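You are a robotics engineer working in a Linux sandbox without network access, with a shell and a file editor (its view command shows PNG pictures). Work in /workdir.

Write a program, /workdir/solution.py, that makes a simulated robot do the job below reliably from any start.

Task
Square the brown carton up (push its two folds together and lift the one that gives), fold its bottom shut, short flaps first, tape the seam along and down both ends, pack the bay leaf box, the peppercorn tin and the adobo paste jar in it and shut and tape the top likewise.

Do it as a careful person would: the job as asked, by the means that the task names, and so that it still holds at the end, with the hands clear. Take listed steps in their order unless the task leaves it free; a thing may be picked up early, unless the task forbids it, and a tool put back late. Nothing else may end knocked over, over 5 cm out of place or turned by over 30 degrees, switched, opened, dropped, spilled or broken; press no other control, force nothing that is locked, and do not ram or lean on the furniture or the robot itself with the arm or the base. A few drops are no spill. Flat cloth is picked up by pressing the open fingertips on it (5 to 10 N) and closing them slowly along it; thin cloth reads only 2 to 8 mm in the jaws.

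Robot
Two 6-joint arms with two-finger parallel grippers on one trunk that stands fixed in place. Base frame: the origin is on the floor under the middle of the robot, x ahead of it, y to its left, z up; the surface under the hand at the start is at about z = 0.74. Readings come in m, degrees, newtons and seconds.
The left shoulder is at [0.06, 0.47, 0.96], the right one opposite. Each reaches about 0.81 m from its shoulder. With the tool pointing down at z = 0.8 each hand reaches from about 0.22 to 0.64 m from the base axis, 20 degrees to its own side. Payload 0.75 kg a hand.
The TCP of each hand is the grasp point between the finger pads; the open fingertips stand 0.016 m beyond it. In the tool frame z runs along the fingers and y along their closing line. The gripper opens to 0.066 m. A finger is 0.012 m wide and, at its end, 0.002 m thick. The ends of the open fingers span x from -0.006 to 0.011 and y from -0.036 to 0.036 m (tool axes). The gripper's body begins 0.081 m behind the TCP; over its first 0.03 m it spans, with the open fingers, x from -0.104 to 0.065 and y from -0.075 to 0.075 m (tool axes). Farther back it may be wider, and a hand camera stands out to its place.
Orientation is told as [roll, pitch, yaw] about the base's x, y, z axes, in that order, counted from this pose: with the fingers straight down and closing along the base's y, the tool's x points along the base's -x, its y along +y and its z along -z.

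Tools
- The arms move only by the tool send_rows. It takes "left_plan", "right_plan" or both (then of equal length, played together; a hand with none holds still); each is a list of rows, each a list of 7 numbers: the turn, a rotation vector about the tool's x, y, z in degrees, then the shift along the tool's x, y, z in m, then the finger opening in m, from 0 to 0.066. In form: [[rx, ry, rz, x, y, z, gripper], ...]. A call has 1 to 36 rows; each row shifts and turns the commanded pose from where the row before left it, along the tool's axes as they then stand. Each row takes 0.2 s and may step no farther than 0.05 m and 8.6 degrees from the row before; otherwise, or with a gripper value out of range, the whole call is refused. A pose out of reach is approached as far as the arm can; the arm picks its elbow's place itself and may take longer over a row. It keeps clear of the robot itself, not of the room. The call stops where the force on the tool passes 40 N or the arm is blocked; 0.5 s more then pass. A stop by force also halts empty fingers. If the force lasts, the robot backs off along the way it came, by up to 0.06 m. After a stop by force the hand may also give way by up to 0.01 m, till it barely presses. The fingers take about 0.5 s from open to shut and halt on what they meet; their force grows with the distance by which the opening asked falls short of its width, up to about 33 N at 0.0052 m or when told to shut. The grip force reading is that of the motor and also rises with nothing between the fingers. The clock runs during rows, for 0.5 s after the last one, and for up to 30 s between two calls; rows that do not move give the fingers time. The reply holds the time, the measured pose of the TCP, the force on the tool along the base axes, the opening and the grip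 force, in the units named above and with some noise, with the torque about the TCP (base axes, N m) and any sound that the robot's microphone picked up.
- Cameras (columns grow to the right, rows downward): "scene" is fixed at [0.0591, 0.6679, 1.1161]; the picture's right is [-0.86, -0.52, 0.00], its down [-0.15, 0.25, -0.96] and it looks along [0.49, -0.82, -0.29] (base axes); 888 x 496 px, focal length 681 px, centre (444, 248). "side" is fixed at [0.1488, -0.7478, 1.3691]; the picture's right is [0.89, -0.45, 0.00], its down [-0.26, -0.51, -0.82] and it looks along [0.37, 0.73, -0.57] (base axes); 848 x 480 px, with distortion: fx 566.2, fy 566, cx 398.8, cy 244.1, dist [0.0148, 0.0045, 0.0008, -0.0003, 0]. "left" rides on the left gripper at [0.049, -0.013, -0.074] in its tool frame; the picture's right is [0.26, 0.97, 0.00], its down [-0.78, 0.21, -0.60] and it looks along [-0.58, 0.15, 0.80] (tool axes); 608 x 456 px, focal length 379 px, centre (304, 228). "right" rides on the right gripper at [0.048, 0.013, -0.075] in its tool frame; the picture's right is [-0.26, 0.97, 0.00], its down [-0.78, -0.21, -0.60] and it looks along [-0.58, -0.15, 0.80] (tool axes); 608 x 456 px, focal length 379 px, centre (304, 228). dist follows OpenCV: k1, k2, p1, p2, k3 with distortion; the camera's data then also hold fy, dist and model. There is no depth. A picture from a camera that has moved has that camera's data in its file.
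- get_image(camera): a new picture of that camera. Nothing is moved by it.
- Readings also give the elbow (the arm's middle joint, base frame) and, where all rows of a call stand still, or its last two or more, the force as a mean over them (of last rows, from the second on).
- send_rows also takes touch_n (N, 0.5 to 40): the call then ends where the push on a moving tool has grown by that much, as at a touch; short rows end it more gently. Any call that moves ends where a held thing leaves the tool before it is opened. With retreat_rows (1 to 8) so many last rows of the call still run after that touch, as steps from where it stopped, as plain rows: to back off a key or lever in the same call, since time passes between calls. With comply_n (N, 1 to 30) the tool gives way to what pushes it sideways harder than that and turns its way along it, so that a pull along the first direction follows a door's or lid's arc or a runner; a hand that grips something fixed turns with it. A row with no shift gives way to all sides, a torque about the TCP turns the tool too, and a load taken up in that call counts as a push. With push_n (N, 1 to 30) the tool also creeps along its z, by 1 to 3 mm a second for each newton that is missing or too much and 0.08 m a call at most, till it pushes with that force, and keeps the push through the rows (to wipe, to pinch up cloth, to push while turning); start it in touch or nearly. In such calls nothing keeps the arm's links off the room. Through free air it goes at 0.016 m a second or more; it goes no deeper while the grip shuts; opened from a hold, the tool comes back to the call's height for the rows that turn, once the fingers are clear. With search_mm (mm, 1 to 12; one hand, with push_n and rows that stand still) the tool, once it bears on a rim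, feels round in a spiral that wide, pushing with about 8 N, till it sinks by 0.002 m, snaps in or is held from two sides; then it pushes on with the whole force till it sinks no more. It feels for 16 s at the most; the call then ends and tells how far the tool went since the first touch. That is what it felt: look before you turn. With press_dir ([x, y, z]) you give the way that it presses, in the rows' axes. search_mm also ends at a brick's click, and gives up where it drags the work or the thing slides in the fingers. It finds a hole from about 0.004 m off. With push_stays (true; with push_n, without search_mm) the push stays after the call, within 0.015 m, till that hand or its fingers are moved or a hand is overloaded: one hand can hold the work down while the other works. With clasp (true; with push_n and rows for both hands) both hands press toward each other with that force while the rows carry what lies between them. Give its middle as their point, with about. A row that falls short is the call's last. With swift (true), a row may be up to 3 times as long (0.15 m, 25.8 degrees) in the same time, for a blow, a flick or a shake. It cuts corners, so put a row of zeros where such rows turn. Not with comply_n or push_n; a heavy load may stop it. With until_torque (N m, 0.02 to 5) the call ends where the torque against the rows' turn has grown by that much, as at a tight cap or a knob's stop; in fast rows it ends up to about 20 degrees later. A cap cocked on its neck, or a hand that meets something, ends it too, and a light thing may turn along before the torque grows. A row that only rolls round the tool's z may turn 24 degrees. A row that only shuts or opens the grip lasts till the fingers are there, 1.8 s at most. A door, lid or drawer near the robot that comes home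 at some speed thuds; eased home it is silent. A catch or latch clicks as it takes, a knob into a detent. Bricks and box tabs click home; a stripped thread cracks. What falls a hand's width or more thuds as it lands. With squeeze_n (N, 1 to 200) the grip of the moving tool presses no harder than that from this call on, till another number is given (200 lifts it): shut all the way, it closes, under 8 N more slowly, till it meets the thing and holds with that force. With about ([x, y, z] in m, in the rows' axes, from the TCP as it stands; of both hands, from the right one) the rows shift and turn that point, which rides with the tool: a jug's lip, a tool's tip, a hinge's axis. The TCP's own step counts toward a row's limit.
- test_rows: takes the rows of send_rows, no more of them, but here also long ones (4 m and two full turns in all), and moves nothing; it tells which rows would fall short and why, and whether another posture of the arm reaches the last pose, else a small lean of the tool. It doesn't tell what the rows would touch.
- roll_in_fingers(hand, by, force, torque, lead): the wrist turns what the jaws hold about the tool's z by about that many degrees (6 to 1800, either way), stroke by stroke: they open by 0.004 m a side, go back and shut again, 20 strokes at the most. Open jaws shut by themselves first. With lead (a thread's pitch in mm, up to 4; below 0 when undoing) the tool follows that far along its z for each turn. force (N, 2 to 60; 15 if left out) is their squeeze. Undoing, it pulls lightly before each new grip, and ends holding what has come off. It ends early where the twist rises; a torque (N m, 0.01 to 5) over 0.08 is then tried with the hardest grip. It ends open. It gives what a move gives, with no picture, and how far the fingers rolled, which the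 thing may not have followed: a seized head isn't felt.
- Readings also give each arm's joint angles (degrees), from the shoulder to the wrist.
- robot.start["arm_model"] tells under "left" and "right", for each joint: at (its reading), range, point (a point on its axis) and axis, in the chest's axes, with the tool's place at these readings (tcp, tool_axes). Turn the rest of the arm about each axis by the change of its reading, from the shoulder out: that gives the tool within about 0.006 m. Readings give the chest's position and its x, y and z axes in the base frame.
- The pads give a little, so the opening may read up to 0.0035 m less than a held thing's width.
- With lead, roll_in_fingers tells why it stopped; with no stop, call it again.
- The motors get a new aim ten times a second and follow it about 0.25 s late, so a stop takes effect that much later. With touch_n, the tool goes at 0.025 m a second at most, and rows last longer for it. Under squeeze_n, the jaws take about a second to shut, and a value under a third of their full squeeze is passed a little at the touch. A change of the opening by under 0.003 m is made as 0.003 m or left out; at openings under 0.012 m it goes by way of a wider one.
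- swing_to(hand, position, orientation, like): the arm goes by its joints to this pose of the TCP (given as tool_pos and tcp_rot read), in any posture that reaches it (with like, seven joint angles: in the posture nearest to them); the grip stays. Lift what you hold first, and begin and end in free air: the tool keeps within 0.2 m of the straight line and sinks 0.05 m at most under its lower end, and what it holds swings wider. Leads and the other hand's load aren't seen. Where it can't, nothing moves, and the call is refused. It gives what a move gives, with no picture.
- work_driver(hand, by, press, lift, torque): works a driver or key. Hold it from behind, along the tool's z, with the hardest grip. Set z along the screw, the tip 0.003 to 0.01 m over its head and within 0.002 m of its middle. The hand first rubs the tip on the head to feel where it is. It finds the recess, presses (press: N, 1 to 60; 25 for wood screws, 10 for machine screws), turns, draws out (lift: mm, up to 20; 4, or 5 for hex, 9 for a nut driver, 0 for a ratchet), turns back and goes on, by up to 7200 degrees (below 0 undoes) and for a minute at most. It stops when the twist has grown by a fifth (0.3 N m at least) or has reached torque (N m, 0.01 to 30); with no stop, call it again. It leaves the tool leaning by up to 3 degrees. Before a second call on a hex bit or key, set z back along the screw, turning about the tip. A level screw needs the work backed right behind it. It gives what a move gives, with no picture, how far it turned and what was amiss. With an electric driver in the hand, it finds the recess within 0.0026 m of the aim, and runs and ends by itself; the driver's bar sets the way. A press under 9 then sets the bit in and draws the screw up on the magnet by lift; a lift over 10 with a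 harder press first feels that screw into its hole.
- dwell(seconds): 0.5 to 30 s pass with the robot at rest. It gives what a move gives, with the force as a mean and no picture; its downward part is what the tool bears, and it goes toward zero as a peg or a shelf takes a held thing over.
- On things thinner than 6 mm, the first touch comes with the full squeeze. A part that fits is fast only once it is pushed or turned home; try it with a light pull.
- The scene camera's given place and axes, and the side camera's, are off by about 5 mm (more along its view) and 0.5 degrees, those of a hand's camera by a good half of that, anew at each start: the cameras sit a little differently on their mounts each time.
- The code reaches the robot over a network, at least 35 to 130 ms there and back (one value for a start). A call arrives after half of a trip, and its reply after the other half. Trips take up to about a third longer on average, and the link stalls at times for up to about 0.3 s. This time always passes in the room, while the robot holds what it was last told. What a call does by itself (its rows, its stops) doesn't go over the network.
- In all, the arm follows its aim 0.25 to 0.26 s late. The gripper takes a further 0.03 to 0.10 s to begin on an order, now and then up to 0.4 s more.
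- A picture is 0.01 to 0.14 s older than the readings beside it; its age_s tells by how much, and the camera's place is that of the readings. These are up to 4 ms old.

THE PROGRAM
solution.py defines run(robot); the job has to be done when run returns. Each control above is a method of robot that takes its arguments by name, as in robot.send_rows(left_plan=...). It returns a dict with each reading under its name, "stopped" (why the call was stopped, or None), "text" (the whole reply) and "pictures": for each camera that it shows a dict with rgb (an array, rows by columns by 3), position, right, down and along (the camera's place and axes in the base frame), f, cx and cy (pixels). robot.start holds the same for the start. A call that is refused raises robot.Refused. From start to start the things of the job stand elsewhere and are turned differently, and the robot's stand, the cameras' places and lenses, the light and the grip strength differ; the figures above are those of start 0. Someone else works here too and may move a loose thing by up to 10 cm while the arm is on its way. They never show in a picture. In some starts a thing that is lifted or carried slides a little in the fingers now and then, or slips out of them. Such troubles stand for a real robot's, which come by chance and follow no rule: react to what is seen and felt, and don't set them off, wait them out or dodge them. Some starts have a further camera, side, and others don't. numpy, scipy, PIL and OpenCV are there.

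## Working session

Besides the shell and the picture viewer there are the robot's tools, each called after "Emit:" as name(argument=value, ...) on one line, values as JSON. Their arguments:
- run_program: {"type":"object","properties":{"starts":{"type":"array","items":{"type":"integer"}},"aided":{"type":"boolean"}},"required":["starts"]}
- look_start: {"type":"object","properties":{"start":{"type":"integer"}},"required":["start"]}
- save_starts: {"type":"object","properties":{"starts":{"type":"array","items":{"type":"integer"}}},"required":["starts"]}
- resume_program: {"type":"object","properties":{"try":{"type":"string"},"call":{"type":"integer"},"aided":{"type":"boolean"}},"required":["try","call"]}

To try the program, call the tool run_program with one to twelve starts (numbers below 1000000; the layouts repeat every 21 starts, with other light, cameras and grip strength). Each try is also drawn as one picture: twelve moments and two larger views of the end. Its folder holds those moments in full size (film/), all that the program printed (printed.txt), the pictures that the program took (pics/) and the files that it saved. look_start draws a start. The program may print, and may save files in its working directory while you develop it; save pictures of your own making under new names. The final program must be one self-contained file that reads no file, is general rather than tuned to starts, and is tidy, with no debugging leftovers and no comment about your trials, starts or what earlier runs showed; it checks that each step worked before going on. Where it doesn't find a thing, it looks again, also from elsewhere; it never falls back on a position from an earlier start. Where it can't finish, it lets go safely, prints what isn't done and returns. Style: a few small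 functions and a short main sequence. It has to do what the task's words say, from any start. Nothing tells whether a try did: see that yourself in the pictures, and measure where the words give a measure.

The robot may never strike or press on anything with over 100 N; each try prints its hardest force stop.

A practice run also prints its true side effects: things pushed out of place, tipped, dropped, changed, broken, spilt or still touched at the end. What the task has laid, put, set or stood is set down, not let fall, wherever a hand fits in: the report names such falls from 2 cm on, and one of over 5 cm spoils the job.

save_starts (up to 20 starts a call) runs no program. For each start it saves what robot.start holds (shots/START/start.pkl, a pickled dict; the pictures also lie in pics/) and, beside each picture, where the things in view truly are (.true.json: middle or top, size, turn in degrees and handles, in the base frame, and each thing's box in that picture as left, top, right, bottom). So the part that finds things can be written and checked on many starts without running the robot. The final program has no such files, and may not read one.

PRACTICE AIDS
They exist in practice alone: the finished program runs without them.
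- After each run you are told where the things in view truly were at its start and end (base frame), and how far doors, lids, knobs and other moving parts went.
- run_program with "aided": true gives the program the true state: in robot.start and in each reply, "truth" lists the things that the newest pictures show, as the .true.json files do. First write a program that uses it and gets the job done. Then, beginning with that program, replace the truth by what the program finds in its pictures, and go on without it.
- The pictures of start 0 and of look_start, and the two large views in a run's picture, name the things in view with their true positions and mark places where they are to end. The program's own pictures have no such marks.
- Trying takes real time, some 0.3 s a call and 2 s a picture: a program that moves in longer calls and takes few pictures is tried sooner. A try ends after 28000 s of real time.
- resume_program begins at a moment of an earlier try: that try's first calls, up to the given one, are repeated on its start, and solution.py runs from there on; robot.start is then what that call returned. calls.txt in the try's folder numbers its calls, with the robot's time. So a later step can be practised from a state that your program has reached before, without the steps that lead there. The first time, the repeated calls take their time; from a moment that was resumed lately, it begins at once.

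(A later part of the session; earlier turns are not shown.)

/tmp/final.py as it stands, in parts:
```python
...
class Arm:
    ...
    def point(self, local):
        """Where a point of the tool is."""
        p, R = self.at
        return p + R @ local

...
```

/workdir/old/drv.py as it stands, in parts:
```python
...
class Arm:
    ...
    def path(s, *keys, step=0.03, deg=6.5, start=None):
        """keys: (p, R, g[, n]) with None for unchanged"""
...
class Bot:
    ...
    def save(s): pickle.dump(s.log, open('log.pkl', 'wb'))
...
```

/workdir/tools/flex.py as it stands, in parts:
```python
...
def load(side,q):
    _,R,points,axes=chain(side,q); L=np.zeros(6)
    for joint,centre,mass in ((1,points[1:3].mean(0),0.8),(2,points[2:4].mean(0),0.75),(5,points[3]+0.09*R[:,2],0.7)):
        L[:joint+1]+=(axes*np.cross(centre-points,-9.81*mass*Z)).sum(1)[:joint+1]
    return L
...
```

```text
truly, at the end (base frame, m): brown carton middle [0.46, -0.195, 0.792], turned -101.0 degrees; bay leaf box middle [0.347, -0.22, 0.765], turned 169.0 degrees; brown carton inside top [0.384, -0.181, 0.748], turned -101.0 degrees; peppercorn tin middle [0.344, -0.13, 0.768], turned -128.0 degrees; adobo paste jar middle [0.436, -0.146, 0.768], turned -127.0 degrees; brown carton left top flap middle [0.398, -0.109, 0.839], turned to 90.0 degrees (shut 90.0, open 0.0); red tape gun middle [0.33, -0.597, 0.769], turned 9.0 degrees; brown carton back top flap middle [0.346, -0.174, 0.843], turned to 90.3 degrees (shut 90.0, open 0.0); brown carton front top flap middle [0.422, -0.188, 0.843], turned to 90.3 degrees (shut 90.0, open 0.0); brown carton left wall middle [0.405, -0.071, 0.792], turned to 89.6 degrees (shut 90.0, open 0.0); brown carton back wall middle [0.309, -0.167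, 0.792], turned to 90.4 degrees (shut 90.0, open 0.0); brown carton right top flap middle [0.37, -0.254, 0.839], turned to 90.0 degrees (shut 90.0, open 0.0); brown carton right wall middle [0.363, -0.291, 0.792], turned to 89.6 degrees (shut 90.0, open 0.0); brown carton left bottom flap middle [0.398, -0.109, 0.745], turned to 89.7 degrees (shut 90.0, open 0.0); brown carton back bottom flap middle [0.346, -0.174, 0.742], turned to 90.0 degrees (shut 90.0, open 0.0); pink tray middle [0.422, 0.122, 0.747], turned -119.0 degrees
truly, parts that move: brown carton left wall turns from 90 (shut) to 0 (open) degrees: 2 at the start, 2 to 135 on the way, 89.6 at the end; brown carton left top flap turns from 90 (shut) to 0 (open) degrees: 0 at the start, 0 to 112.1 on the way, 90 at the end; brown carton front top flap turns from 90 (shut) to 0 (open) degrees: 0 at the start, -1.6 to 90.3 on the way, 90.3 at the end; brown carton back wall turns from 90 (shut) to 0 (open) degrees: 178 at the start, 45 to 178 on the way, 90.4 at the end; brown carton back top flap turns from 90 (shut) to 0 (open) degrees: 0 at the start, -0.3 to 90.3 on the way, 90.3 at the end; brown carton left bottom flap turns from 90 (shut) to 0 (open) degrees: 0 at the start, 0 to 125.2 on the way, 89.7 at the end; brown carton front bottom flap turns from 90 (shut) to 0 (open) degrees: 0 at the start, 0 to 90.3 on the way, 90 at the end; brown carton right wall turns from 90 (shut) to 0 (open) degrees: 2 at the start, 2 to 135 on the way, 89.6 at the end
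The carton is packed, and taped below and above.

start 542: the program ran to its end; ended at 1347 s after 737 calls; force stops 0; side effects: none; picture: runs/097_start542/film.png
truly, at the start (base frame, m): brown carton middle [0.327, -0.218, 0.742], turned -91.0 degrees; bay leaf box middle [0.367, 0.028, 0.762], turned -171.0 degrees; brown carton inside top [0.283, -0.217, 0.818], turned -91.0 degrees; peppercorn tin middle [0.36, 0.108, 0.764], turned -175.0 degrees; adobo paste jar middle [0.353, 0.187, 0.764], turned -175.0 degrees; brown carton back top flap middle [0.413, -0.37, 0.751], turned to 0.0 degrees (shut 90.0, open 0.0); brown carton front top flap middle [0.416, -0.22, 0.742], turned to 0.0 degrees (shut 90.0, open 0.0); brown carton left top flap middle [0.413, -0.185, 0.748], turned to 0.0 degrees (shut 90.0, open 0.0); brown carton back wall middle [0.324, -0.368, 0.751], turned to 178.0 degrees (shut 90.0, open 0.0); brown carton left wall middle [0.328, -0.183, 0.748], turned to 2.0 degrees (shut 90.0, open 0.0); leaflet middle [0.652, -0.249, 0.873], turned -88.0 degrees; pink tray middle [0.36, 0.108, 0.747], turned -175.0 degrees; brown carton back bottom flap middle [0.235, -0.366, 0.751], turned to 0.0 degrees (shut 90.0, open 0.0); brown carton front bottom flap middle [0.238, -0.216, 0.742], turned to 0.0 degrees (shut 90.0, open 0.0); brown carton left bottom flap middle [0.243, -0.181, 0.748], turned to 0.0 degrees (shut 90.0, open 0.0); red tape gun middle [0.346, -0.595, 0.769], turned 15.0 degrees
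truly, at the end (base frame, m): brown carton middle [0.49, -0.192, 0.792], turned -102.0 degrees; bay leaf box middle [0.376, -0.218, 0.765], turned -11.0 degrees; brown carton inside top [0.414, -0.176, 0.748], turned -102.0 degrees; peppercorn tin middle [0.378, -0.127, 0.768], turned -72.0 degrees; adobo paste jar middle [0.455, -0.142, 0.768], turned 144.0 degrees; brown carton left top flap middle [0.43, -0.104, 0.839], turned to 90.0 degrees (shut 90.0, open 0.0); red tape gun middle [0.344, -0.596, 0.769], turned 15.0 degrees; brown carton back top flap middle [0.376, -0.169, 0.843], turned to 90.3 degrees (shut 90.0, open 0.0); brown carton front top flap middle [0.452, -0.184, 0.843], turned to 90.3 degrees (shut 90.0, open 0.0); brown carton left wall middle [0.438, -0.067, 0.792], turned to 89.5 degrees (shut 90.0, open 0.0); brown carton back wall middle [0.339, -0.161, 0.792], turned to 90.5 degrees (shut 90.0, open 0.0); brown carton right top flap middle [0.399, -0.248, 0.839], turned to 90.0 degrees (shut 90.0, open 0.0); brown carton right wall middle [0.391, -0.286, 0.792], turned to 89.5 degrees (shut 90.0, open 0.0); brown carton left bottom flap middle [0.43, -0.104, 0.745], turned to 89.7 degrees (shut 90.0, open 0.0); pink tray middle [0.36, 0.108, 0.747], turned -175.0 degrees; brown carton back bottom flap middle [0.376, -0.169, 0.742], turned to 90.0 degrees (shut 90.0, open 0.0)
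truly, parts that move: brown carton back top flap turns from 90 (shut) to 0 (open) degrees: 0 at the start, -0.5 to 90.3 on the way, 90.3 at the end; brown carton front top flap turns from 90 (shut) to 0 (open) degrees: 0 at the start, -2.4 to 90.3 on the way, 90.3 at the end; brown carton left top flap turns from 90 (shut) to 0 (open) degrees: 0 at the start, 0 to 110.8 on the way, 90 at the end; brown carton back wall turns from 90 (shut) to 0 (open) degrees: 178 at the start, 45 to 178 on the way, 90.5 at the end; brown carton left wall turns from 90 (shut) to 0 (open) degrees: 2 at the start, 2 to 135 on the way, 89.5 at the end; brown carton back bottom flap turns from 90 (shut) to 0 (open) degrees: 0 at the start, -0.1 to 90.3 on the way, 90 at the end; brown carton front bottom flap turns from 90 (shut) to 0 (open) degrees: 0 at the start, 0 to 90.3 on the way, 90 at the end; brown carton left bottom flap turns from 90 (shut) to 0 (open) degrees: 0 at the start, 0 to 119.5 on the way, 89.7 at the end
The carton is packed, and taped below and above.

start 543: the program ran to its end; ended at 1543 s after 838 calls; force stops 0; side effects: none; picture: runs/097_start543/film.png
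truly, at the start (base frame, m): brown carton middle [0.445, -0.097, 0.742], turned -80.0 degrees; bay leaf box middle [0.356, 0.173, 0.762], turned 80.0 degrees; brown carton inside top [0.401, -0.105, 0.818], turned -80.0 degrees; peppercorn tin middle [0.433, 0.153, 0.764], turned 76.0 degrees; adobo paste jar middle [0.511, 0.134, 0.764], turned 76.0 degrees; pink tray middle [0.433, 0.153, 0.747], turned 76.0 degrees; brown carton front bottom flap middle [0.357, -0.113, 0.742], turned to 0.0 degrees (shut 90.0, open 0.0); brown carton left bottom flap middle [0.355, -0.078, 0.748], turned to 0.0 degrees (shut 90.0, open 0.0); brown carton back bottom flap middle [0.384, -0.26, 0.751], turned to 0.0 degrees (shut 90.0, open 0.0); brown carton left wall middle [0.438, -0.063, 0.748], turned to 2.0 degrees (shut 90.0, open 0.0); brown carton right bottom flap middle [0.394, -0.294, 0.744], turned to -0.0 degrees (shut 90.0, open 0.0); brown carton back wall middle [0.472, -0.245, 0.751], turned to 178.0 degrees (shut 90.0, open 0.0); brown carton right wall middle [0.478, -0.279, 0.744], turned to 2.0 degrees (shut 90.0, open 0.0); brown carton left top flap middle [0.522, -0.047, 0.748], turned to 0.0 degrees (shut 90.0, open 0.0); brown carton front top flap middle [0.532, -0.081, 0.742], turned to 0.0 degrees (shut 90.0, open 0.0); brown carton back top flap middle [0.559, -0.229, 0.751], turned to 0.0 degrees (shut 90.0, open 0.0)
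truly, at the end (base frame, m): brown carton middle [0.484, -0.192, 0.792], turned -98.0 degrees; bay leaf box middle [0.372, -0.226, 0.765], turned 172.0 degrees; brown carton inside top [0.408, -0.181, 0.748], turned -98.0 degrees; peppercorn tin middle [0.366, -0.134, 0.768], turned -125.0 degrees; adobo paste jar middle [0.457, -0.147, 0.768], turned 51.0 degrees; brown carton left top flap middle [0.419, -0.108, 0.839], turned to 90.0 degrees (shut 90.0, open 0.0); red tape gun middle [0.463, -0.51, 0.769], turned -11.0 degrees; brown carton right top flap middle [0.397, -0.254, 0.839], turned to 90.0 degrees (shut 90.0, open 0.0); brown carton back top flap middle [0.37, -0.176, 0.843], turned to 90.3 degrees (shut 90.0, open 0.0); brown carton right wall middle [0.392, -0.292, 0.792], turned to 89.6 degrees (shut 90.0, open 0.0); brown carton left wall middle [0.424, -0.07, 0.792], turned to 89.6 degrees (shut 90.0, open 0.0); brown carton front top flap middle [0.446, -0.186, 0.843], turned to 90.3 degrees (shut 90.0, open 0.0); brown carton back wall middle [0.332, -0.17, 0.792], turned to 90.4 degrees (shut 90.0, open 0.0); brown carton right bottom flap middle [0.397, -0.254, 0.745], turned to 89.7 degrees (shut 90.0, open 0.0); brown carton left bottom flap middle [0.419, -0.108, 0.745], turned to 89.7 degrees (shut 90.0, open 0.0); brown carton back bottom flap middle [0.37, -0.176, 0.742], turned to 90.0 degrees (shut 90.0, open 0.0)
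truly, parts that move: brown carton front bottom flap turns from 90 (shut) to 0 (open) degrees: 0 at the start, 0 to 90.5 on the way, 90 at the end; brown carton left bottom flap turns from 90 (shut) to 0 (open) degrees: 0 at the start, 0 to 119 on the way, 89.7 at the end; brown carton back bottom flap turns from 90 (shut) to 0 (open) degrees: 0 at the start, 0 to 90.3 on the way, 90 at the end; brown carton left wall turns from 90 (shut) to 0 (open) degrees: 2 at the start, 2 to 135 on the way, 89.6 at the end; brown carton right bottom flap turns from 90 (shut) to 0 (open) degrees: -0 at the start, -0 to 116.5 on the way, 89.7 at the end; brown carton back wall turns from 90 (shut) to 0 (open) degrees: 178 at the start, 45 to 178 on the way, 90.4 at the end; brown carton right wall turns from 90 (shut) to 0 (open) degrees: 2 at the start, 2 to 135 on the way, 89.6 at the end; brown carton left top flap turns from 90 (shut) to 0 (open) degrees: 0 at the start, 0 to 110.9 on the way, 90 at the end
The carton is packed, and taped below and above.

start 544: the program ran to its end; ended at 1399 s after 747 calls; force stops 0; side effects: none; picture: runs/097_start544/film.png
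truly, at the start (base frame, m): brown carton middle [0.44, -0.232, 0.742], turned -81.0 degrees; bay leaf box middle [0.67, 0.122, 0.762], turned -72.0 degrees; brown carton inside top [0.396, -0.239, 0.818], turned -81.0 degrees; peppercorn tin middle [0.593, 0.102, 0.764], turned -76.0 degrees; adobo paste jar middle [0.515, 0.083, 0.764], turned -76.0 degrees; brown carton left bottom flap middle [0.35, -0.211, 0.748], turned to 0.0 degrees (shut 90.0, open 0.0); brown carton front bottom flap middle [0.352, -0.246, 0.742], turned to 0.0 degrees (shut 90.0, open 0.0); brown carton left wall middle [0.434, -0.197, 0.748], turned to 2.0 degrees (shut 90.0, open 0.0); brown carton back bottom flap middle [0.377, -0.394, 0.751], turned to 0.0 degrees (shut 90.0, open 0.0); brown carton left top flap middle [0.518, -0.183, 0.748], turned to 0.0 degrees (shut 90.0, open 0.0); brown carton front top flap middle [0.527, -0.217, 0.742], turned to 0.0 degrees (shut 90.0, open 0.0); brown carton back wall middle [0.464, -0.38, 0.751], turned to 178.0 degrees (shut 90.0, open 0.0); brown carton back top flap middle [0.552, -0.365, 0.751], turned to 0.0 degrees (shut 90.0, open 0.0)
truly, at the end (base frame, m): brown carton middle [0.479, -0.189, 0.792], turned -103.0 degrees; bay leaf box middle [0.365, -0.215, 0.765], turned -14.0 degrees; brown carton inside top [0.405, -0.172, 0.748], turned -103.0 degrees; peppercorn tin middle [0.366, -0.121, 0.768], turned 28.0 degrees; adobo paste jar middle [0.454, -0.137, 0.768], turned -115.0 degrees; red tape gun middle [0.504, -0.631, 0.769], turned 7.0 degrees; brown carton left top flap middle [0.421, -0.101, 0.839], turned to 90.0 degrees (shut 90.0, open 0.0); brown carton back top flap middle [0.367, -0.165, 0.843], turned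 to 90.3 degrees (shut 90.0, open 0.0); brown carton front top flap middle [0.442, -0.181, 0.843], turned to 90.3 degrees (shut 90.0, open 0.0); brown carton left wall middle [0.429, -0.064, 0.792], turned to 89.6 degrees (shut 90.0, open 0.0); brown carton back wall middle [0.329, -0.156, 0.792], turned to 90.4 degrees (shut 90.0, open 0.0); brown carton right top flap middle [0.388, -0.244, 0.839], turned to 90.0 degrees (shut 90.0, open 0.0); brown carton left bottom flap middle [0.421, -0.101, 0.745], turned to 89.7 degrees (shut 90.0, open 0.0); brown carton back bottom flap middle [0.367, -0.165, 0.742], turned to 90.0 degrees (shut 90.0, open 0.0); brown carton right wall middle [0.38, -0.282, 0.792], turned to 89.6 degrees (shut 90.0, open 0.0); brown carton front bottom flap middle [0.442, -0.181, 0.742], turned to 90.0 degrees (shut 90.0, open 0.0)
truly, parts that move: brown carton left bottom flap turns from 90 (shut) to 0 (open) degrees: 0 at the start, 0 to 120.2 on the way, 89.7 at the end; brown carton front bottom flap turns from 90 (shut) to 0 (open) degrees: 0 at the start, 0 to 90.6 on the way, 90 at the end; brown carton left wall turns from 90 (shut) to 0 (open) degrees: 2 at the start, 2 to 135 on the way, 89.6 at the end; brown carton back bottom flap turns from 90 (shut) to 0 (open) degrees: 0 at the start, 0 to 90.3 on the way, 90 at the end; brown carton left top flap turns from 90 (shut) to 0 (open) degrees: 0 at the start, 0 to 108.8 on the way, 90 at the end; brown carton front top flap turns from 90 (shut) to 0 (open) degrees: 0 at the start, -1.4 to 90.3 on the way, 90.3 at the end; brown carton back wall turns from 90 (shut) to 0 (open) degrees: 178 at the start, 45 to 178 on the way, 90.4 at the end; brown carton back top flap turns from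 90 (shut) to 0 (open) degrees: 0 at the start, -0.6 to 90.3 on the way, 90.3 at the end
The carton is packed, and taped below and above.

start 545: the program ran to its end; ended at 1604 s after 872 calls; force stops 0; side effects: none; picture: runs/097_start545/film.png
truly, at the start (base frame, m): brown carton middle [0.453, -0.116, 0.742], turned -71.0 degrees; bay leaf box middle [0.645, 0.182, 0.762], turned -82.0 degrees; brown carton inside top [0.411, -0.131, 0.818], turned -71.0 degrees; peppercorn tin middle [0.565, 0.176, 0.764], turned -86.0 degrees; adobo paste jar middle [0.486, 0.17, 0.764], turned -86.0 degrees; brown carton left bottom flap middle [0.361, -0.11, 0.748], turned to 0.0 degrees (shut 90.0, open 0.0); brown carton front bottom flap middle [0.369, -0.145, 0.742], turned to 0.0 degrees (shut 90.0, open 0.0); brown carton left wall middle [0.442, -0.083, 0.748], turned to 2.0 degrees (shut 90.0, open 0.0); brown carton back bottom flap middle [0.417, -0.287, 0.751], turned to 0.0 degrees (shut 90.0, open 0.0); brown carton left top flap middle [0.522, -0.056, 0.748], turned to 0.0 degrees (shut 90.0, open 0.0); brown carton back wall middle [0.501, -0.258, 0.751], turned to 178.0 degrees (shut 90.0, open 0.0); brown carton front top flap middle [0.537, -0.088, 0.742], turned to 0.0 degrees (shut 90.0, open 0.0); brown carton right bottom flap middle [0.432, -0.319, 0.744], turned to -0.0 degrees (shut 90.0, open 0.0); brown carton right wall middle [0.513, -0.292, 0.744], turned to 2.0 degrees (shut 90.0, open 0.0); brown carton back top flap middle [0.586, -0.229, 0.751], turned to 0.0 degrees (shut 90.0, open 0.0); brown carton right top flap middle [0.593, -0.264, 0.744], turned to -0.0 degrees (shut 90.0, open 0.0)
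truly, at the end (base frame, m): brown carton middle [0.474, -0.189, 0.792], turned -99.0 degrees; bay leaf box middle [0.364, -0.218, 0.765], turned -9.0 degrees; brown carton inside top [0.399, -0.177, 0.748], turned -99.0 degrees; peppercorn tin middle [0.358, -0.129, 0.768], turned 45.0 degrees; adobo paste jar middle [0.445, -0.138, 0.768], turned -124.0 degrees; brown carton left top flap middle [0.41, -0.104, 0.839], turned to 90.0 degrees (shut 90.0, open 0.0); red tape gun middle [0.569, -0.6, 0.769], turned -19.0 degrees; brown carton back top flap middle [0.36, -0.171, 0.843], turned to 90.3 degrees (shut 90.0, open 0.0); brown carton front top flap middle [0.437, -0.183, 0.843], turned to 90.3 degrees (shut 90.0, open 0.0); brown carton left wall middle [0.417, -0.066, 0.792], turned to 89.8 degrees (shut 90.0, open 0.0); brown carton back wall middle [0.323, -0.164, 0.792], turned to 90.2 degrees (shut 90.0, open 0.0); brown carton right top flap middle [0.387, -0.249, 0.839], turned to 90.0 degrees (shut 90.0, open 0.0); brown carton left bottom flap middle [0.41, -0.104, 0.745], turned to 89.7 degrees (shut 90.0, open 0.0); brown carton right wall middle [0.38, -0.287, 0.792], turned to 89.8 degrees (shut 90.0, open 0.0); brown carton back bottom flap middle [0.36, -0.171, 0.742], turned to 90.0 degrees (shut 90.0, open 0.0); brown carton front bottom flap middle [0.437, -0.183, 0.742], turned to 90.0 degrees (shut 90.0, open 0.0)
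truly, parts that move: brown carton left bottom flap turns from 90 (shut) to 0 (open) degrees: 0 at the start, 0 to 122 on the way, 89.7 at the end; brown carton front bottom flap turns from 90 (shut) to 0 (open) degrees: 0 at the start, 0 to 90.3 on the way, 90 at the end; brown carton left wall turns from 90 (shut) to 0 (open) degrees: 2 at the start, 2 to 135 on the way, 89.8 at the end; brown carton back bottom flap turns from 90 (shut) to 0 (open) degrees: 0 at the start, 0 to 90.3 on the way, 90 at the end; brown carton left top flap turns from 90 (shut) to 0 (open) degrees: 0 at the start, 0 to 112.7 on the way, 90 at the end; brown carton back wall turns from 90 (shut) to 0 (open) degrees: 178 at the start, 45 to 178 on the way, 90.2 at the end; brown carton front top flap turns from 90 (shut) to 0 (open) degrees: 0 at the start, -2.8 to 90.3 on the way, 90.3 at the end; brown carton right bottom flap turns from 90 (shut) to 0 (open) degrees: -0 at the start, -0 to 114.8 on the way, 89.7 at the end
The carton is packed, and taped below and above.

start 546: the program ran to its end; ended at 1459 s after 842 calls; force stops 0; side effects: none; picture: runs/097_start546/film.png
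truly, at the start (base frame, m): brown carton middle [0.483, -0.139, 0.742], turned -95.0 degrees; bay leaf box middle [0.592, 0.153, 0.762], turned -111.0 degrees; brown carton inside top [0.438, -0.135, 0.818], turned -95.0 degrees; peppercorn tin middle [0.519, 0.186, 0.764], turned -115.0 degrees; adobo paste jar middle [0.446, 0.219, 0.764], turned -115.0 degrees; brown carton back bottom flap middle [0.381, -0.281, 0.751], turned to 0.0 degrees (shut 90.0, open 0.0); brown carton front bottom flap middle [0.394, -0.132, 0.742], turned to 0.0 degrees (shut 90.0, open 0.0); brown carton left bottom flap middle [0.401, -0.097, 0.748], turned to 0.0 degrees (shut 90.0, open 0.0); brown carton right bottom flap middle [0.382, -0.316, 0.744], turned to -0.0 degrees (shut 90.0, open 0.0); brown carton back wall middle [0.47, -0.288, 0.751], turned to 178.0 degrees (shut 90.0, open 0.0); brown carton left wall middle [0.486, -0.104, 0.748], turned to 2.0 degrees (shut 90.0, open 0.0); brown carton right wall middle [0.467, -0.324, 0.744], turned to 2.0 degrees (shut 90.0, open 0.0); brown carton back top flap middle [0.558, -0.296, 0.751], turned to 0.0 degrees (shut 90.0, open 0.0); brown carton front top flap middle [0.571, -0.147, 0.742], turned to 0.0 degrees (shut 90.0, open 0.0); brown carton left top flap middle [0.571, -0.111, 0.748], turned to 0.0 degrees (shut 90.0, open 0.0); brown carton right top flap middle [0.552, -0.331, 0.744], turned to -0.0 degrees (shut 90.0, open 0.0)
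truly, at the end (base frame, m): brown carton middle [0.486, -0.191, 0.792], turned -99.0 degrees; bay leaf box middle [0.374, -0.222, 0.765], turned 173.0 degrees; brown carton inside top [0.41, -0.179, 0.748], turned -99.0 degrees; adobo paste jar middle [0.463, -0.145, 0.768], turned -162.0 degrees; red tape gun middle [0.516, -0.54, 0.769], turned 25.0 degrees; brown carton left top flap middle [0.422, -0.107, 0.839], turned to 90.0 degrees (shut 90.0, open 0.0); brown carton back top flap middle [0.372, -0.174, 0.843], turned to 90.3 degrees (shut 90.0, open 0.0); brown carton right top flap middle [0.398, -0.252, 0.839], turned to 90.0 degrees (shut 90.0, open 0.0); brown carton front top flap middle [0.448, -0.185, 0.843], turned to 90.3 degrees (shut 90.0, open 0.0); brown carton left wall middle [0.428, -0.069, 0.792], turned to 89.5 degrees (shut 90.0, open 0.0); brown carton right wall middle [0.392, -0.29, 0.792], turned to 89.5 degrees (shut 90.0, open 0.0); brown carton back wall middle [0.334, -0.167, 0.792], turned to 90.5 degrees (shut 90.0, open 0.0); brown carton left bottom flap middle [0.422, -0.107, 0.745], turned to 89.7 degrees (shut 90.0, open 0.0); brown carton right bottom flap middle [0.398, -0.252, 0.745], turned to 89.7 degrees (shut 90.0, open 0.0); brown carton back bottom flap middle [0.372, -0.174, 0.742], turned to 90.0 degrees (shut 90.0, open 0.0); brown carton front bottom flap middle [0.448, -0.185, 0.742], turned to 90.0 degrees (shut 90.0, open 0.0)
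truly, parts that move: brown carton back bottom flap turns from 90 (shut) to 0 (open) degrees: 0 at the start, 0 to 90.3 on the way, 90 at the end; brown carton front bottom flap turns from 90 (shut) to 0 (open) degrees: 0 at the start, 0 to 90.6 on the way, 90 at the end; brown carton left bottom flap turns from 90 (shut) to 0 (open) degrees: 0 at the start, 0 to 120.8 on the way, 89.7 at the end; brown carton right bottom flap turns from 90 (shut) to 0 (open) degrees: -0 at the start, -0 to 114.4 on the way, 89.7 at the end; brown carton back wall turns from 90 (shut) to 0 (open) degrees: 178 at the start, 45 to 178 on the way, 90.5 at the end; brown carton left wall turns from 90 (shut) to 0 (open) degrees: 2 at the start, 2 to 135 on the way, 89.5 at the end; brown carton right wall turns from 90 (shut) to 0 (open) degrees: 2 at the start, 2 to 135 on the way, 89.5 at the end; brown carton back top flap turns from 90 (shut) to 0 (open) degrees: 0 at the start, 0 to 90.3 on the way, 90.3 at the end
The carton is packed, and taped below and above.

start 547: the program ran to its end; ended at 1613 s after 892 calls; force stops 0; side effects: none; picture: runs/097_start547/film.png
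truly, at the start (base frame, m): brown carton middle [0.482, -0.207, 0.742], turned -95.0 degrees; bay leaf box middle [0.541, 0.039, 0.762], turned -163.0 degrees; brown carton inside top [0.438, -0.203, 0.818], turned -95.0 degrees; peppercorn tin middle [0.523, 0.117, 0.764], turned -167.0 degrees; adobo paste jar middle [0.506, 0.196, 0.764], turned -167.0 degrees; brown carton left bottom flap middle [0.401, -0.164, 0.748], turned to 0.0 degrees (shut 90.0, open 0.0); brown carton front bottom flap middle [0.394, -0.199, 0.742], turned to 0.0 degrees (shut 90.0, open 0.0); brown carton left wall middle [0.485, -0.172, 0.748], turned to 2.0 degrees (shut 90.0, open 0.0); brown carton back bottom flap middle [0.38, -0.348, 0.751], turned to 0.0 degrees (shut 90.0, open 0.0); brown carton back wall middle [0.469, -0.356, 0.751], turned to 178.0 degrees (shut 90.0, open 0.0); brown carton right bottom flap middle [0.381, -0.383, 0.744], turned to -0.0 degrees (shut 90.0, open 0.0); brown carton left top flap middle [0.57, -0.179, 0.748], turned to 0.0 degrees (shut 90.0, open 0.0); brown carton front top flap middle [0.571, -0.215, 0.742], turned to 0.0 degrees (shut 90.0, open 0.0); brown carton right wall middle [0.465, -0.391, 0.744], turned to 2.0 degrees (shut 90.0, open 0.0); pink tray middle [0.523, 0.117, 0.747], turned -167.0 degrees; brown carton back top flap middle [0.557, -0.364, 0.751], turned to 0.0 degrees (shut 90.0, open 0.0)
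truly, at the end (base frame, m): brown carton middle [0.481, -0.2, 0.792], turned -102.0 degrees; bay leaf box middle [0.367, -0.226, 0.765], turned 167.0 degrees; brown carton inside top [0.406, -0.184, 0.748], turned -102.0 degrees; peppercorn tin middle [0.366, -0.136, 0.768], turned -23.0 degrees; adobo paste jar middle [0.456, -0.152, 0.768], turned 143.0 degrees; brown carton left top flap middle [0.421, -0.113, 0.839], turned to 90.0 degrees (shut 90.0, open 0.0); red tape gun middle [0.487, -0.642, 0.769], turned 1.0 degrees; brown carton back top flap middle [0.367, -0.177, 0.843], turned to 90.3 degrees (shut 90.0, open 0.0); brown carton front top flap middle [0.443, -0.192, 0.843], turned to 90.3 degrees (shut 90.0, open 0.0); brown carton left wall middle [0.429, -0.075, 0.792], turned to 89.6 degrees (shut 90.0, open 0.0); brown carton back wall middle [0.33, -0.169, 0.792], turned to 90.4 degrees (shut 90.0, open 0.0); brown carton right top flap middle [0.39, -0.257, 0.839], turned to 90.0 degrees (shut 90.0, open 0.0); brown carton left bottom flap middle [0.421, -0.113, 0.745], turned to 89.7 degrees (shut 90.0, open 0.0); brown carton back bottom flap middle [0.367, -0.177, 0.742], turned to 90.0 degrees (shut 90.0, open 0.0); brown carton right wall middle [0.382, -0.294, 0.792], turned to 89.6 degrees (shut 90.0, open 0.0); brown carton front bottom flap middle [0.443, -0.192, 0.742], turned to 90.0 degrees (shut 90.0, open 0.0)
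truly, parts that move: brown carton left bottom flap turns from 90 (shut) to 0 (open) degrees: 0 at the start, 0 to 117.7 on the way, 89.7 at the end; brown carton front bottom flap turns from 90 (shut) to 0 (open) degrees: 0 at the start, 0 to 90.3 on the way, 90 at the end; brown carton left wall turns from 90 (shut) to 0 (open) degrees: 2 at the start, 2 to 135 on the way, 89.6 at the end; brown carton back bottom flap turns from 90 (shut) to 0 (open) degrees: 0 at the start, 0 to 90.3 on the way, 90 at the end; brown carton back wall turns from 90 (shut) to 0 (open) degrees: 178 at the start, 45 to 178 on the way, 90.4 at the end; brown carton right bottom flap turns from 90 (shut) to 0 (open) degrees: -0 at the start, -0 to 115.8 on the way, 89.7 at the end; brown carton left top flap turns from 90 (shut) to 0 (open) degrees: 0 at the start, 0 to 113.2 on the way, 90 at the end; brown carton front top flap turns from 90 (shut) to 0 (open) degrees: 0 at the start, -2.6 to 90.3 on the way, 90.3 at the end
The carton is packed, and taped below and above.
```

View /workdir/runs/097_start546/film.png

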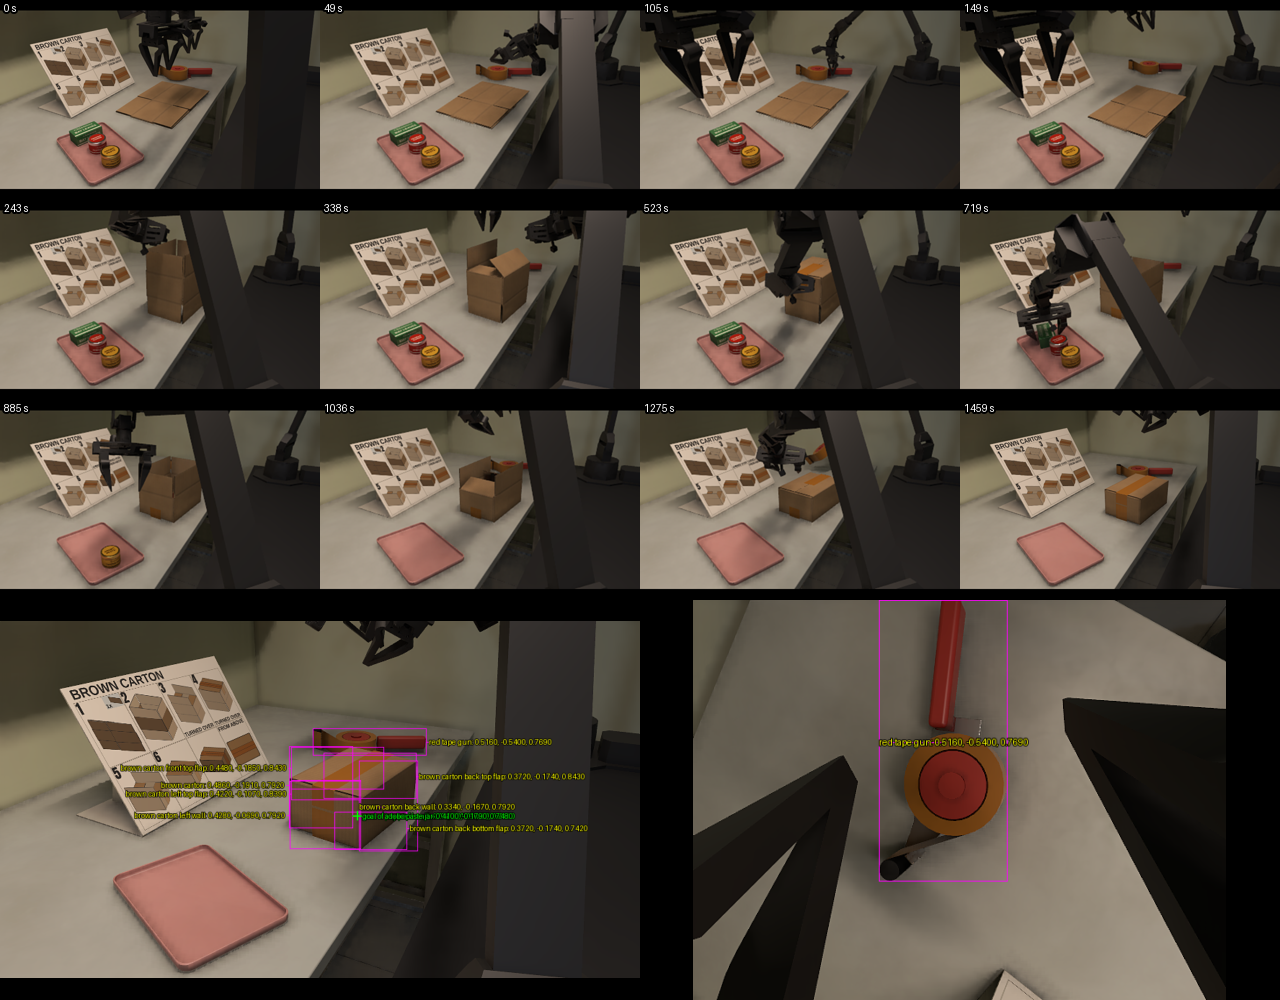

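```bash
cd /workdir; ls runs/097_start546 runs/097_start546/film; for r in runs/097_*; do echo "$(basename $r): $(grep -ciE 'left the tool' $r/calls.txt) slips, $(grep -ciE 'thud' $r/calls.txt) thuds"; done; grep -iE 'left the tool|thud' runs/097_*/calls.txt | cut -c1-220 | head -20; head -3 runs/097_start546/calls.txt | cut -c1-200
```

```text
runs/097_start546:
calls.txt
film
film.png
pics
printed.txt
solution.py

runs/097_start546/film:
00_0s.png
01_49s.png
02_105s.png
03_149s.png
04_243s.png
05_338s.png
06_523s.png
07_719s.png
08_885s.png
09_1036s.png
10_1275s.png
11_1459s.png
097_start531: 0 slips, 0 thuds
097_start535: 0 slips, 0 thuds
097_start536: 0 slips, 0 thuds
097_start537: 0 slips, 0 thuds
097_start539: 0 slips, 0 thuds
097_start541: 0 slips, 0 thuds
097_start542: 0 slips, 0 thuds
097_start543: 0 slips, 0 thuds
097_start544: 0 slips, 0 thuds
097_start545: 0 slips, 0 thuds
097_start546: 0 slips, 0 thuds
097_start547: 0 slips, 0 thuds
1 2.6 s send_rows
2 6.6 s send_rows
3 6.6 s get_image
```

```bash
cd /workdir && cat > tools/endpics.py <<'EOF'
# endpics.py RUN : the last look into the carton, and the carton at the end, of each try
import sys, glob, json, os, numpy as np
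from PIL import Image, ImageDraw
ds=sorted(glob.glob(f'/workdir/runs/{sys.argv[1]}_*')); W,H=300,225
im=Image.new('RGB',(W*6,H*4))
for i,d in enumerate(ds):
    fs=sorted(glob.glob(d+'/pics/*_right.png'),key=lambda f:int(os.path.basename(f).split('_')[0])); hit=[]
    for f in fs:
        j=json.load(open(f[:-3]+'json')); p=j['position']
        if abs(p[2]-1.12)<0.025 and j['along'][2]<-0.96 and -0.23<p[1]<-0.14 and 0.35<p[0]<0.46 and int(os.path.basename(f).split('_')[0])>380: hit.append(f)
    a=Image.open(hit[-1]).convert('RGB').crop((130,10,490,280)).resize((W,H),Image.LANCZOS).point(lambda v:255*(v/255)**0.7)
    ImageDraw.Draw(a).text((2,2),f'{d[-3:]} {len(hit)} {os.path.basename(hit[-1])}',fill=(0,255,255))
    b=Image.open(sorted(glob.glob(d+'/film/*.png'))[-1]).convert('RGB'); w,h=b.size
    b=b.crop((int(w*.36),int(h*.2),int(w*.78),int(h*.2+w*.42*.75))).resize((W,H),Image.LANCZOS).point(lambda v:255*(v/255)**0.8)
    im.paste(a,((i%3)*2*W,(i//3)*H)); im.paste(b,(((i%3)*2+1)*W,(i//3)*H))
im.save('/tmp/end.png')
EOF
python3 tools/endpics.py 097
```

```text
Traceback (most recent call last):
  File "/workdir/tools/endpics.py", line 11, in <module>
    a=Image.open(hit[-1]).convert('RGB').crop((130,10,490,280)).resize((W,H),Image.LANCZOS).point(lambda v:255*(v/255)**0.7)
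                 ~~~^^^^
IndexError: list index out of range
```

View /tmp/end.png

```text
The path /tmp/end.png does not exist. Please provide a valid path.
```

```bash
cd /workdir && md5sum solution.py old/final_v2.py && cat tools/endpics.py && ls && ls tries 2>/dev/null | tail -20
```

```text
223672a371e2d79e9dc2847d31f24f21  solution.py
223672a371e2d79e9dc2847d31f24f21  old/final_v2.py
# endpics.py RUN : the last look into the carton, and the carton at the end, of each try
import sys, glob, json, os, numpy as np
from PIL import Image, ImageDraw
ds=sorted(glob.glob(f'/workdir/runs/{sys.argv[1]}_*')); W,H=300,225
im=Image.new('RGB',(W*6,H*4))
for i,d in enumerate(ds):
    fs=sorted(glob.glob(d+'/pics/*_right.png'),key=lambda f:int(os.path.basename(f).split('_')[0])); hit=[]
    for f in fs:
        j=json.load(open(f[:-3]+'json')); p=j['position']
        if abs(p[2]-1.12)<0.025 and j['along'][2]<-0.96 and -0.23<p[1]<-0.14 and 0.35<p[0]<0.46 and int(os.path.basename(f).split('_')[0])>380: hit.append(f)
    a=Image.open(hit[-1]).convert('RGB').crop((130,10,490,280)).resize((W,H),Image.LANCZOS).point(lambda v:255*(v/255)**0.7)
    ImageDraw.Draw(a).text((2,2),f'{d[-3:]} {len(hit)} {os.path.basename(hit[-1])}',fill=(0,255,255))
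    b=Image.open(sorted(glob.glob(d+'/film/*.png'))[-1]).convert('RGB'); w,h=b.size
    b=b.crop((int(w*.36),int(h*.2),int(w*.78),int(h*.2+w*.42*.75))).resize((W,H),Image.LANCZOS).point(lambda v:255*(v/255)**0.8)
    im.paste(a,((i%3)*2*W,(i//3)*H)); im.paste(b,(((i%3)*2+1)*W,(i//3)*H))
im.save('/tmp/end.png')
calib1.pkl
dev
dry
dryp
last
lg
lq
mk.sh
mkt.sh
old
pics
rs
runs
shots
solution.py
src
start0
tm
tools
view
```

```bash
cd /workdir && wc -l solution.py && grep -n "def is_packed" -A45 solution.py
```

```text
2222 solution.py
2105:    def is_packed(self, kind):
2106-        """Looks into the carton, and strikes a thing off if it is seen there."""
2107-        box = self.carton.site
2108-        view = view_from(self.rig, self.rig.right, box.at(0, 0, 0.38), box.place, 40)
2109-        inside = view.cover([box.points(block((-0.105, 0.105), (-0.07, 0.07), (0.01, 0.05)))], view.pose)
2110-        if (view.marks(kind.colour)[inside > 0] > 0.5).sum() < 300:
2111-            return False
2112-        self.strike_off(kind)
2113-        return True
2114-
2115-    def pack_one(self):
2116-        """Takes the next thing to the carton, by way of a spot between the hands if need be."""
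2117-        rig, room = self.rig, self.room
2118-        room.note(BOX, self.carton.site)
2119-        for _ in range(6):
2120-            kind, grasp, relay = self.next_to_pack()
2121-            arm = getattr(rig, grasp.side)
2122-            park(rig, rig.left if arm is rig.right else rig.right)
2123-            before = room.site(kind)
2124-            item = room.note(kind, look_for(rig, arm, kind, before))
2125-            if not item.near(before, 0.02, 360) or kind.period and abs(sind(item.yaw - before.yaw)) > 0.17:
2126-                continue
2127-            self.in_hand = arm, kind, lambda: put_down(rig, arm, kind, item, grasp)
2128-            item = close_on(rig, arm, kind, item, grasp)
2129-            if abs(grasp.lean) > 7:
2130-                room.note(kind, turn_in_place(rig, arm, kind, item, grasp))
2131-            elif relay:
2132-                lift_up(rig, arm, kind)
2133-                put_down(rig, arm, kind, room.note(kind, relay[0]), relay[1])
2134-            else:
2135-                lift_up(rig, arm, kind)
2136-                put_in(rig, kind, self.carton.site)
2137-                self.in_hand = None
2138-                if not self.is_packed(kind):
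2139-                    self.flaws.append(f'the {kind.name} is not seen in the carton')
2140-                    self.strike_off(kind)
2141-                return self.see()
2142-            self.in_hand = None
2143-        raise Trouble(f'the {kind.name} could not be brought to the carton')
2144-
2145-    def pack(self, count):
2146-        while len(self.waiting) > 3 - count:
2147-            self.pack_one()
2148-
2149-    def withdraw(self):
2150-        """Lifts both hands clear; puts back what one of them holds, or looks for what it has lost."""
```

```bash
cd /workdir && ls runs | grep 097 && d=$(ls -d runs/097_*546) && ls $d && cat $d/printed.txt | tail -5 && python3 - <<'E'
import glob,json,os
d=glob.glob('/workdir/runs/097_*546')[0]
fs=sorted(glob.glob(d+'/pics/*_right.json'),key=lambda f:int(os.path.basename(f).split('_')[0]))
print(len(fs))
for f in fs:
    j=json.load(open(f)); p=j['position']
    if p[2]>1.03 and j['along'][2]<-0.85: print(os.path.basename(f),[round(x,3) for x in p],[round(x,2) for x in j['along']])
E
```

```text
097_start531
097_start535
097_start536
097_start537
097_start539
097_start541
097_start542
097_start543
097_start544
097_start545
097_start546
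097_start547
calls.txt
film
film.png
pics
printed.txt
solution.py
The carton is packed, and taped below and above.
83
004_right.json [0.299, -0.24, 1.17] [0.27, 0.14, -0.95]
006_right.json [0.398, -0.059, 1.047] [0.15, -0.39, -0.91]
035_right.json [0.457, -0.583, 1.139] [0.26, 0.17, -0.95]
037_right.json [0.471, -0.448, 1.141] [0.24, -0.16, -0.96]
060_right.json [0.464, -0.59, 1.141] [0.27, 0.17, -0.95]
062_right.json [0.479, -0.458, 1.138] [0.24, -0.17, -0.96]
095_right.json [0.47, -0.287, 1.141] [-0.01, 0.3, -0.96]
097_right.json [0.395, -0.172, 1.14] [0.2, 0.03, -0.98]
108_right.json [0.402, -0.259, 1.138] [0.13, 0.25, -0.96]
110_right.json [0.316, -0.158, 1.14] [0.36, 0.02, -0.93]
249_right.json [0.424, -0.693, 1.141] [0.3, 0.09, -0.95]
251_right.json [0.478, -0.57, 1.136] [0.1, -0.38, -0.92]
347_right.json [0.423, -0.692, 1.139] [0.29, 0.1, -0.95]
349_right.json [0.475, -0.569, 1.135] [0.1, -0.37, -0.92]
476_right.json [0.347, -0.024, 1.105] [-0.12, 0.34, -0.93]
478_right.json [0.222, -0.002, 1.107] [0.22, 0.3, -0.93]
503_right.json [0.429, -0.178, 1.125] [-0.01, 0.1, -1.0]
530_right.json [0.343, -0.028, 1.067] [-0.12, 0.39, -0.91]
532_right.json [0.237, 0.027, 1.055] [0.47, 0.08, -0.88]
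558_right.json [0.433, -0.176, 1.124] [-0.01, 0.1, -1.0]
589_right.json [0.345, -0.026, 1.066] [-0.12, 0.39, -0.91]
591_right.json [0.238, 0.027, 1.055] [0.47, 0.09, -0.88]
612_right.json [0.431, -0.175, 1.125] [-0.01, 0.1, -0.99]
710_right.json [0.422, -0.689, 1.14] [0.29, 0.1, -0.95]
712_right.json [0.474, -0.569, 1.135] [0.1, -0.37, -0.92]
762_right.json [0.427, -0.69, 1.136] [0.28, 0.1, -0.95]
764_right.json [0.478, -0.568, 1.129] [0.09, -0.37, -0.92]
856_right.json [0.423, -0.691, 1.139] [0.3, 0.09, -0.95]
858_right.json [0.477, -0.568, 1.133] [0.1, -0.37, -0.92]
901_right.json [0.463, -0.592, 1.138] [0.26, 0.17, -0.95]
903_right.json [0.48, -0.458, 1.137] [0.23, -0.17, -0.96]
```

```bash
cd /workdir && sed -i "s/abs(p\[2\]-1.12)<0.025 and j\['along'\]\[2\]<-0.96 and -0.23<p\[1\]<-0.14 and 0.35<p\[0\]<0.46/1.07<p[2]<1.135 and j['along'][2]<-0.97 and -0.26<p[1]<-0.08 and 0.33<p[0]<0.52/" tools/endpics.py && python3 tools/endpics.py 097 && echo ok
```

```text
ok
```

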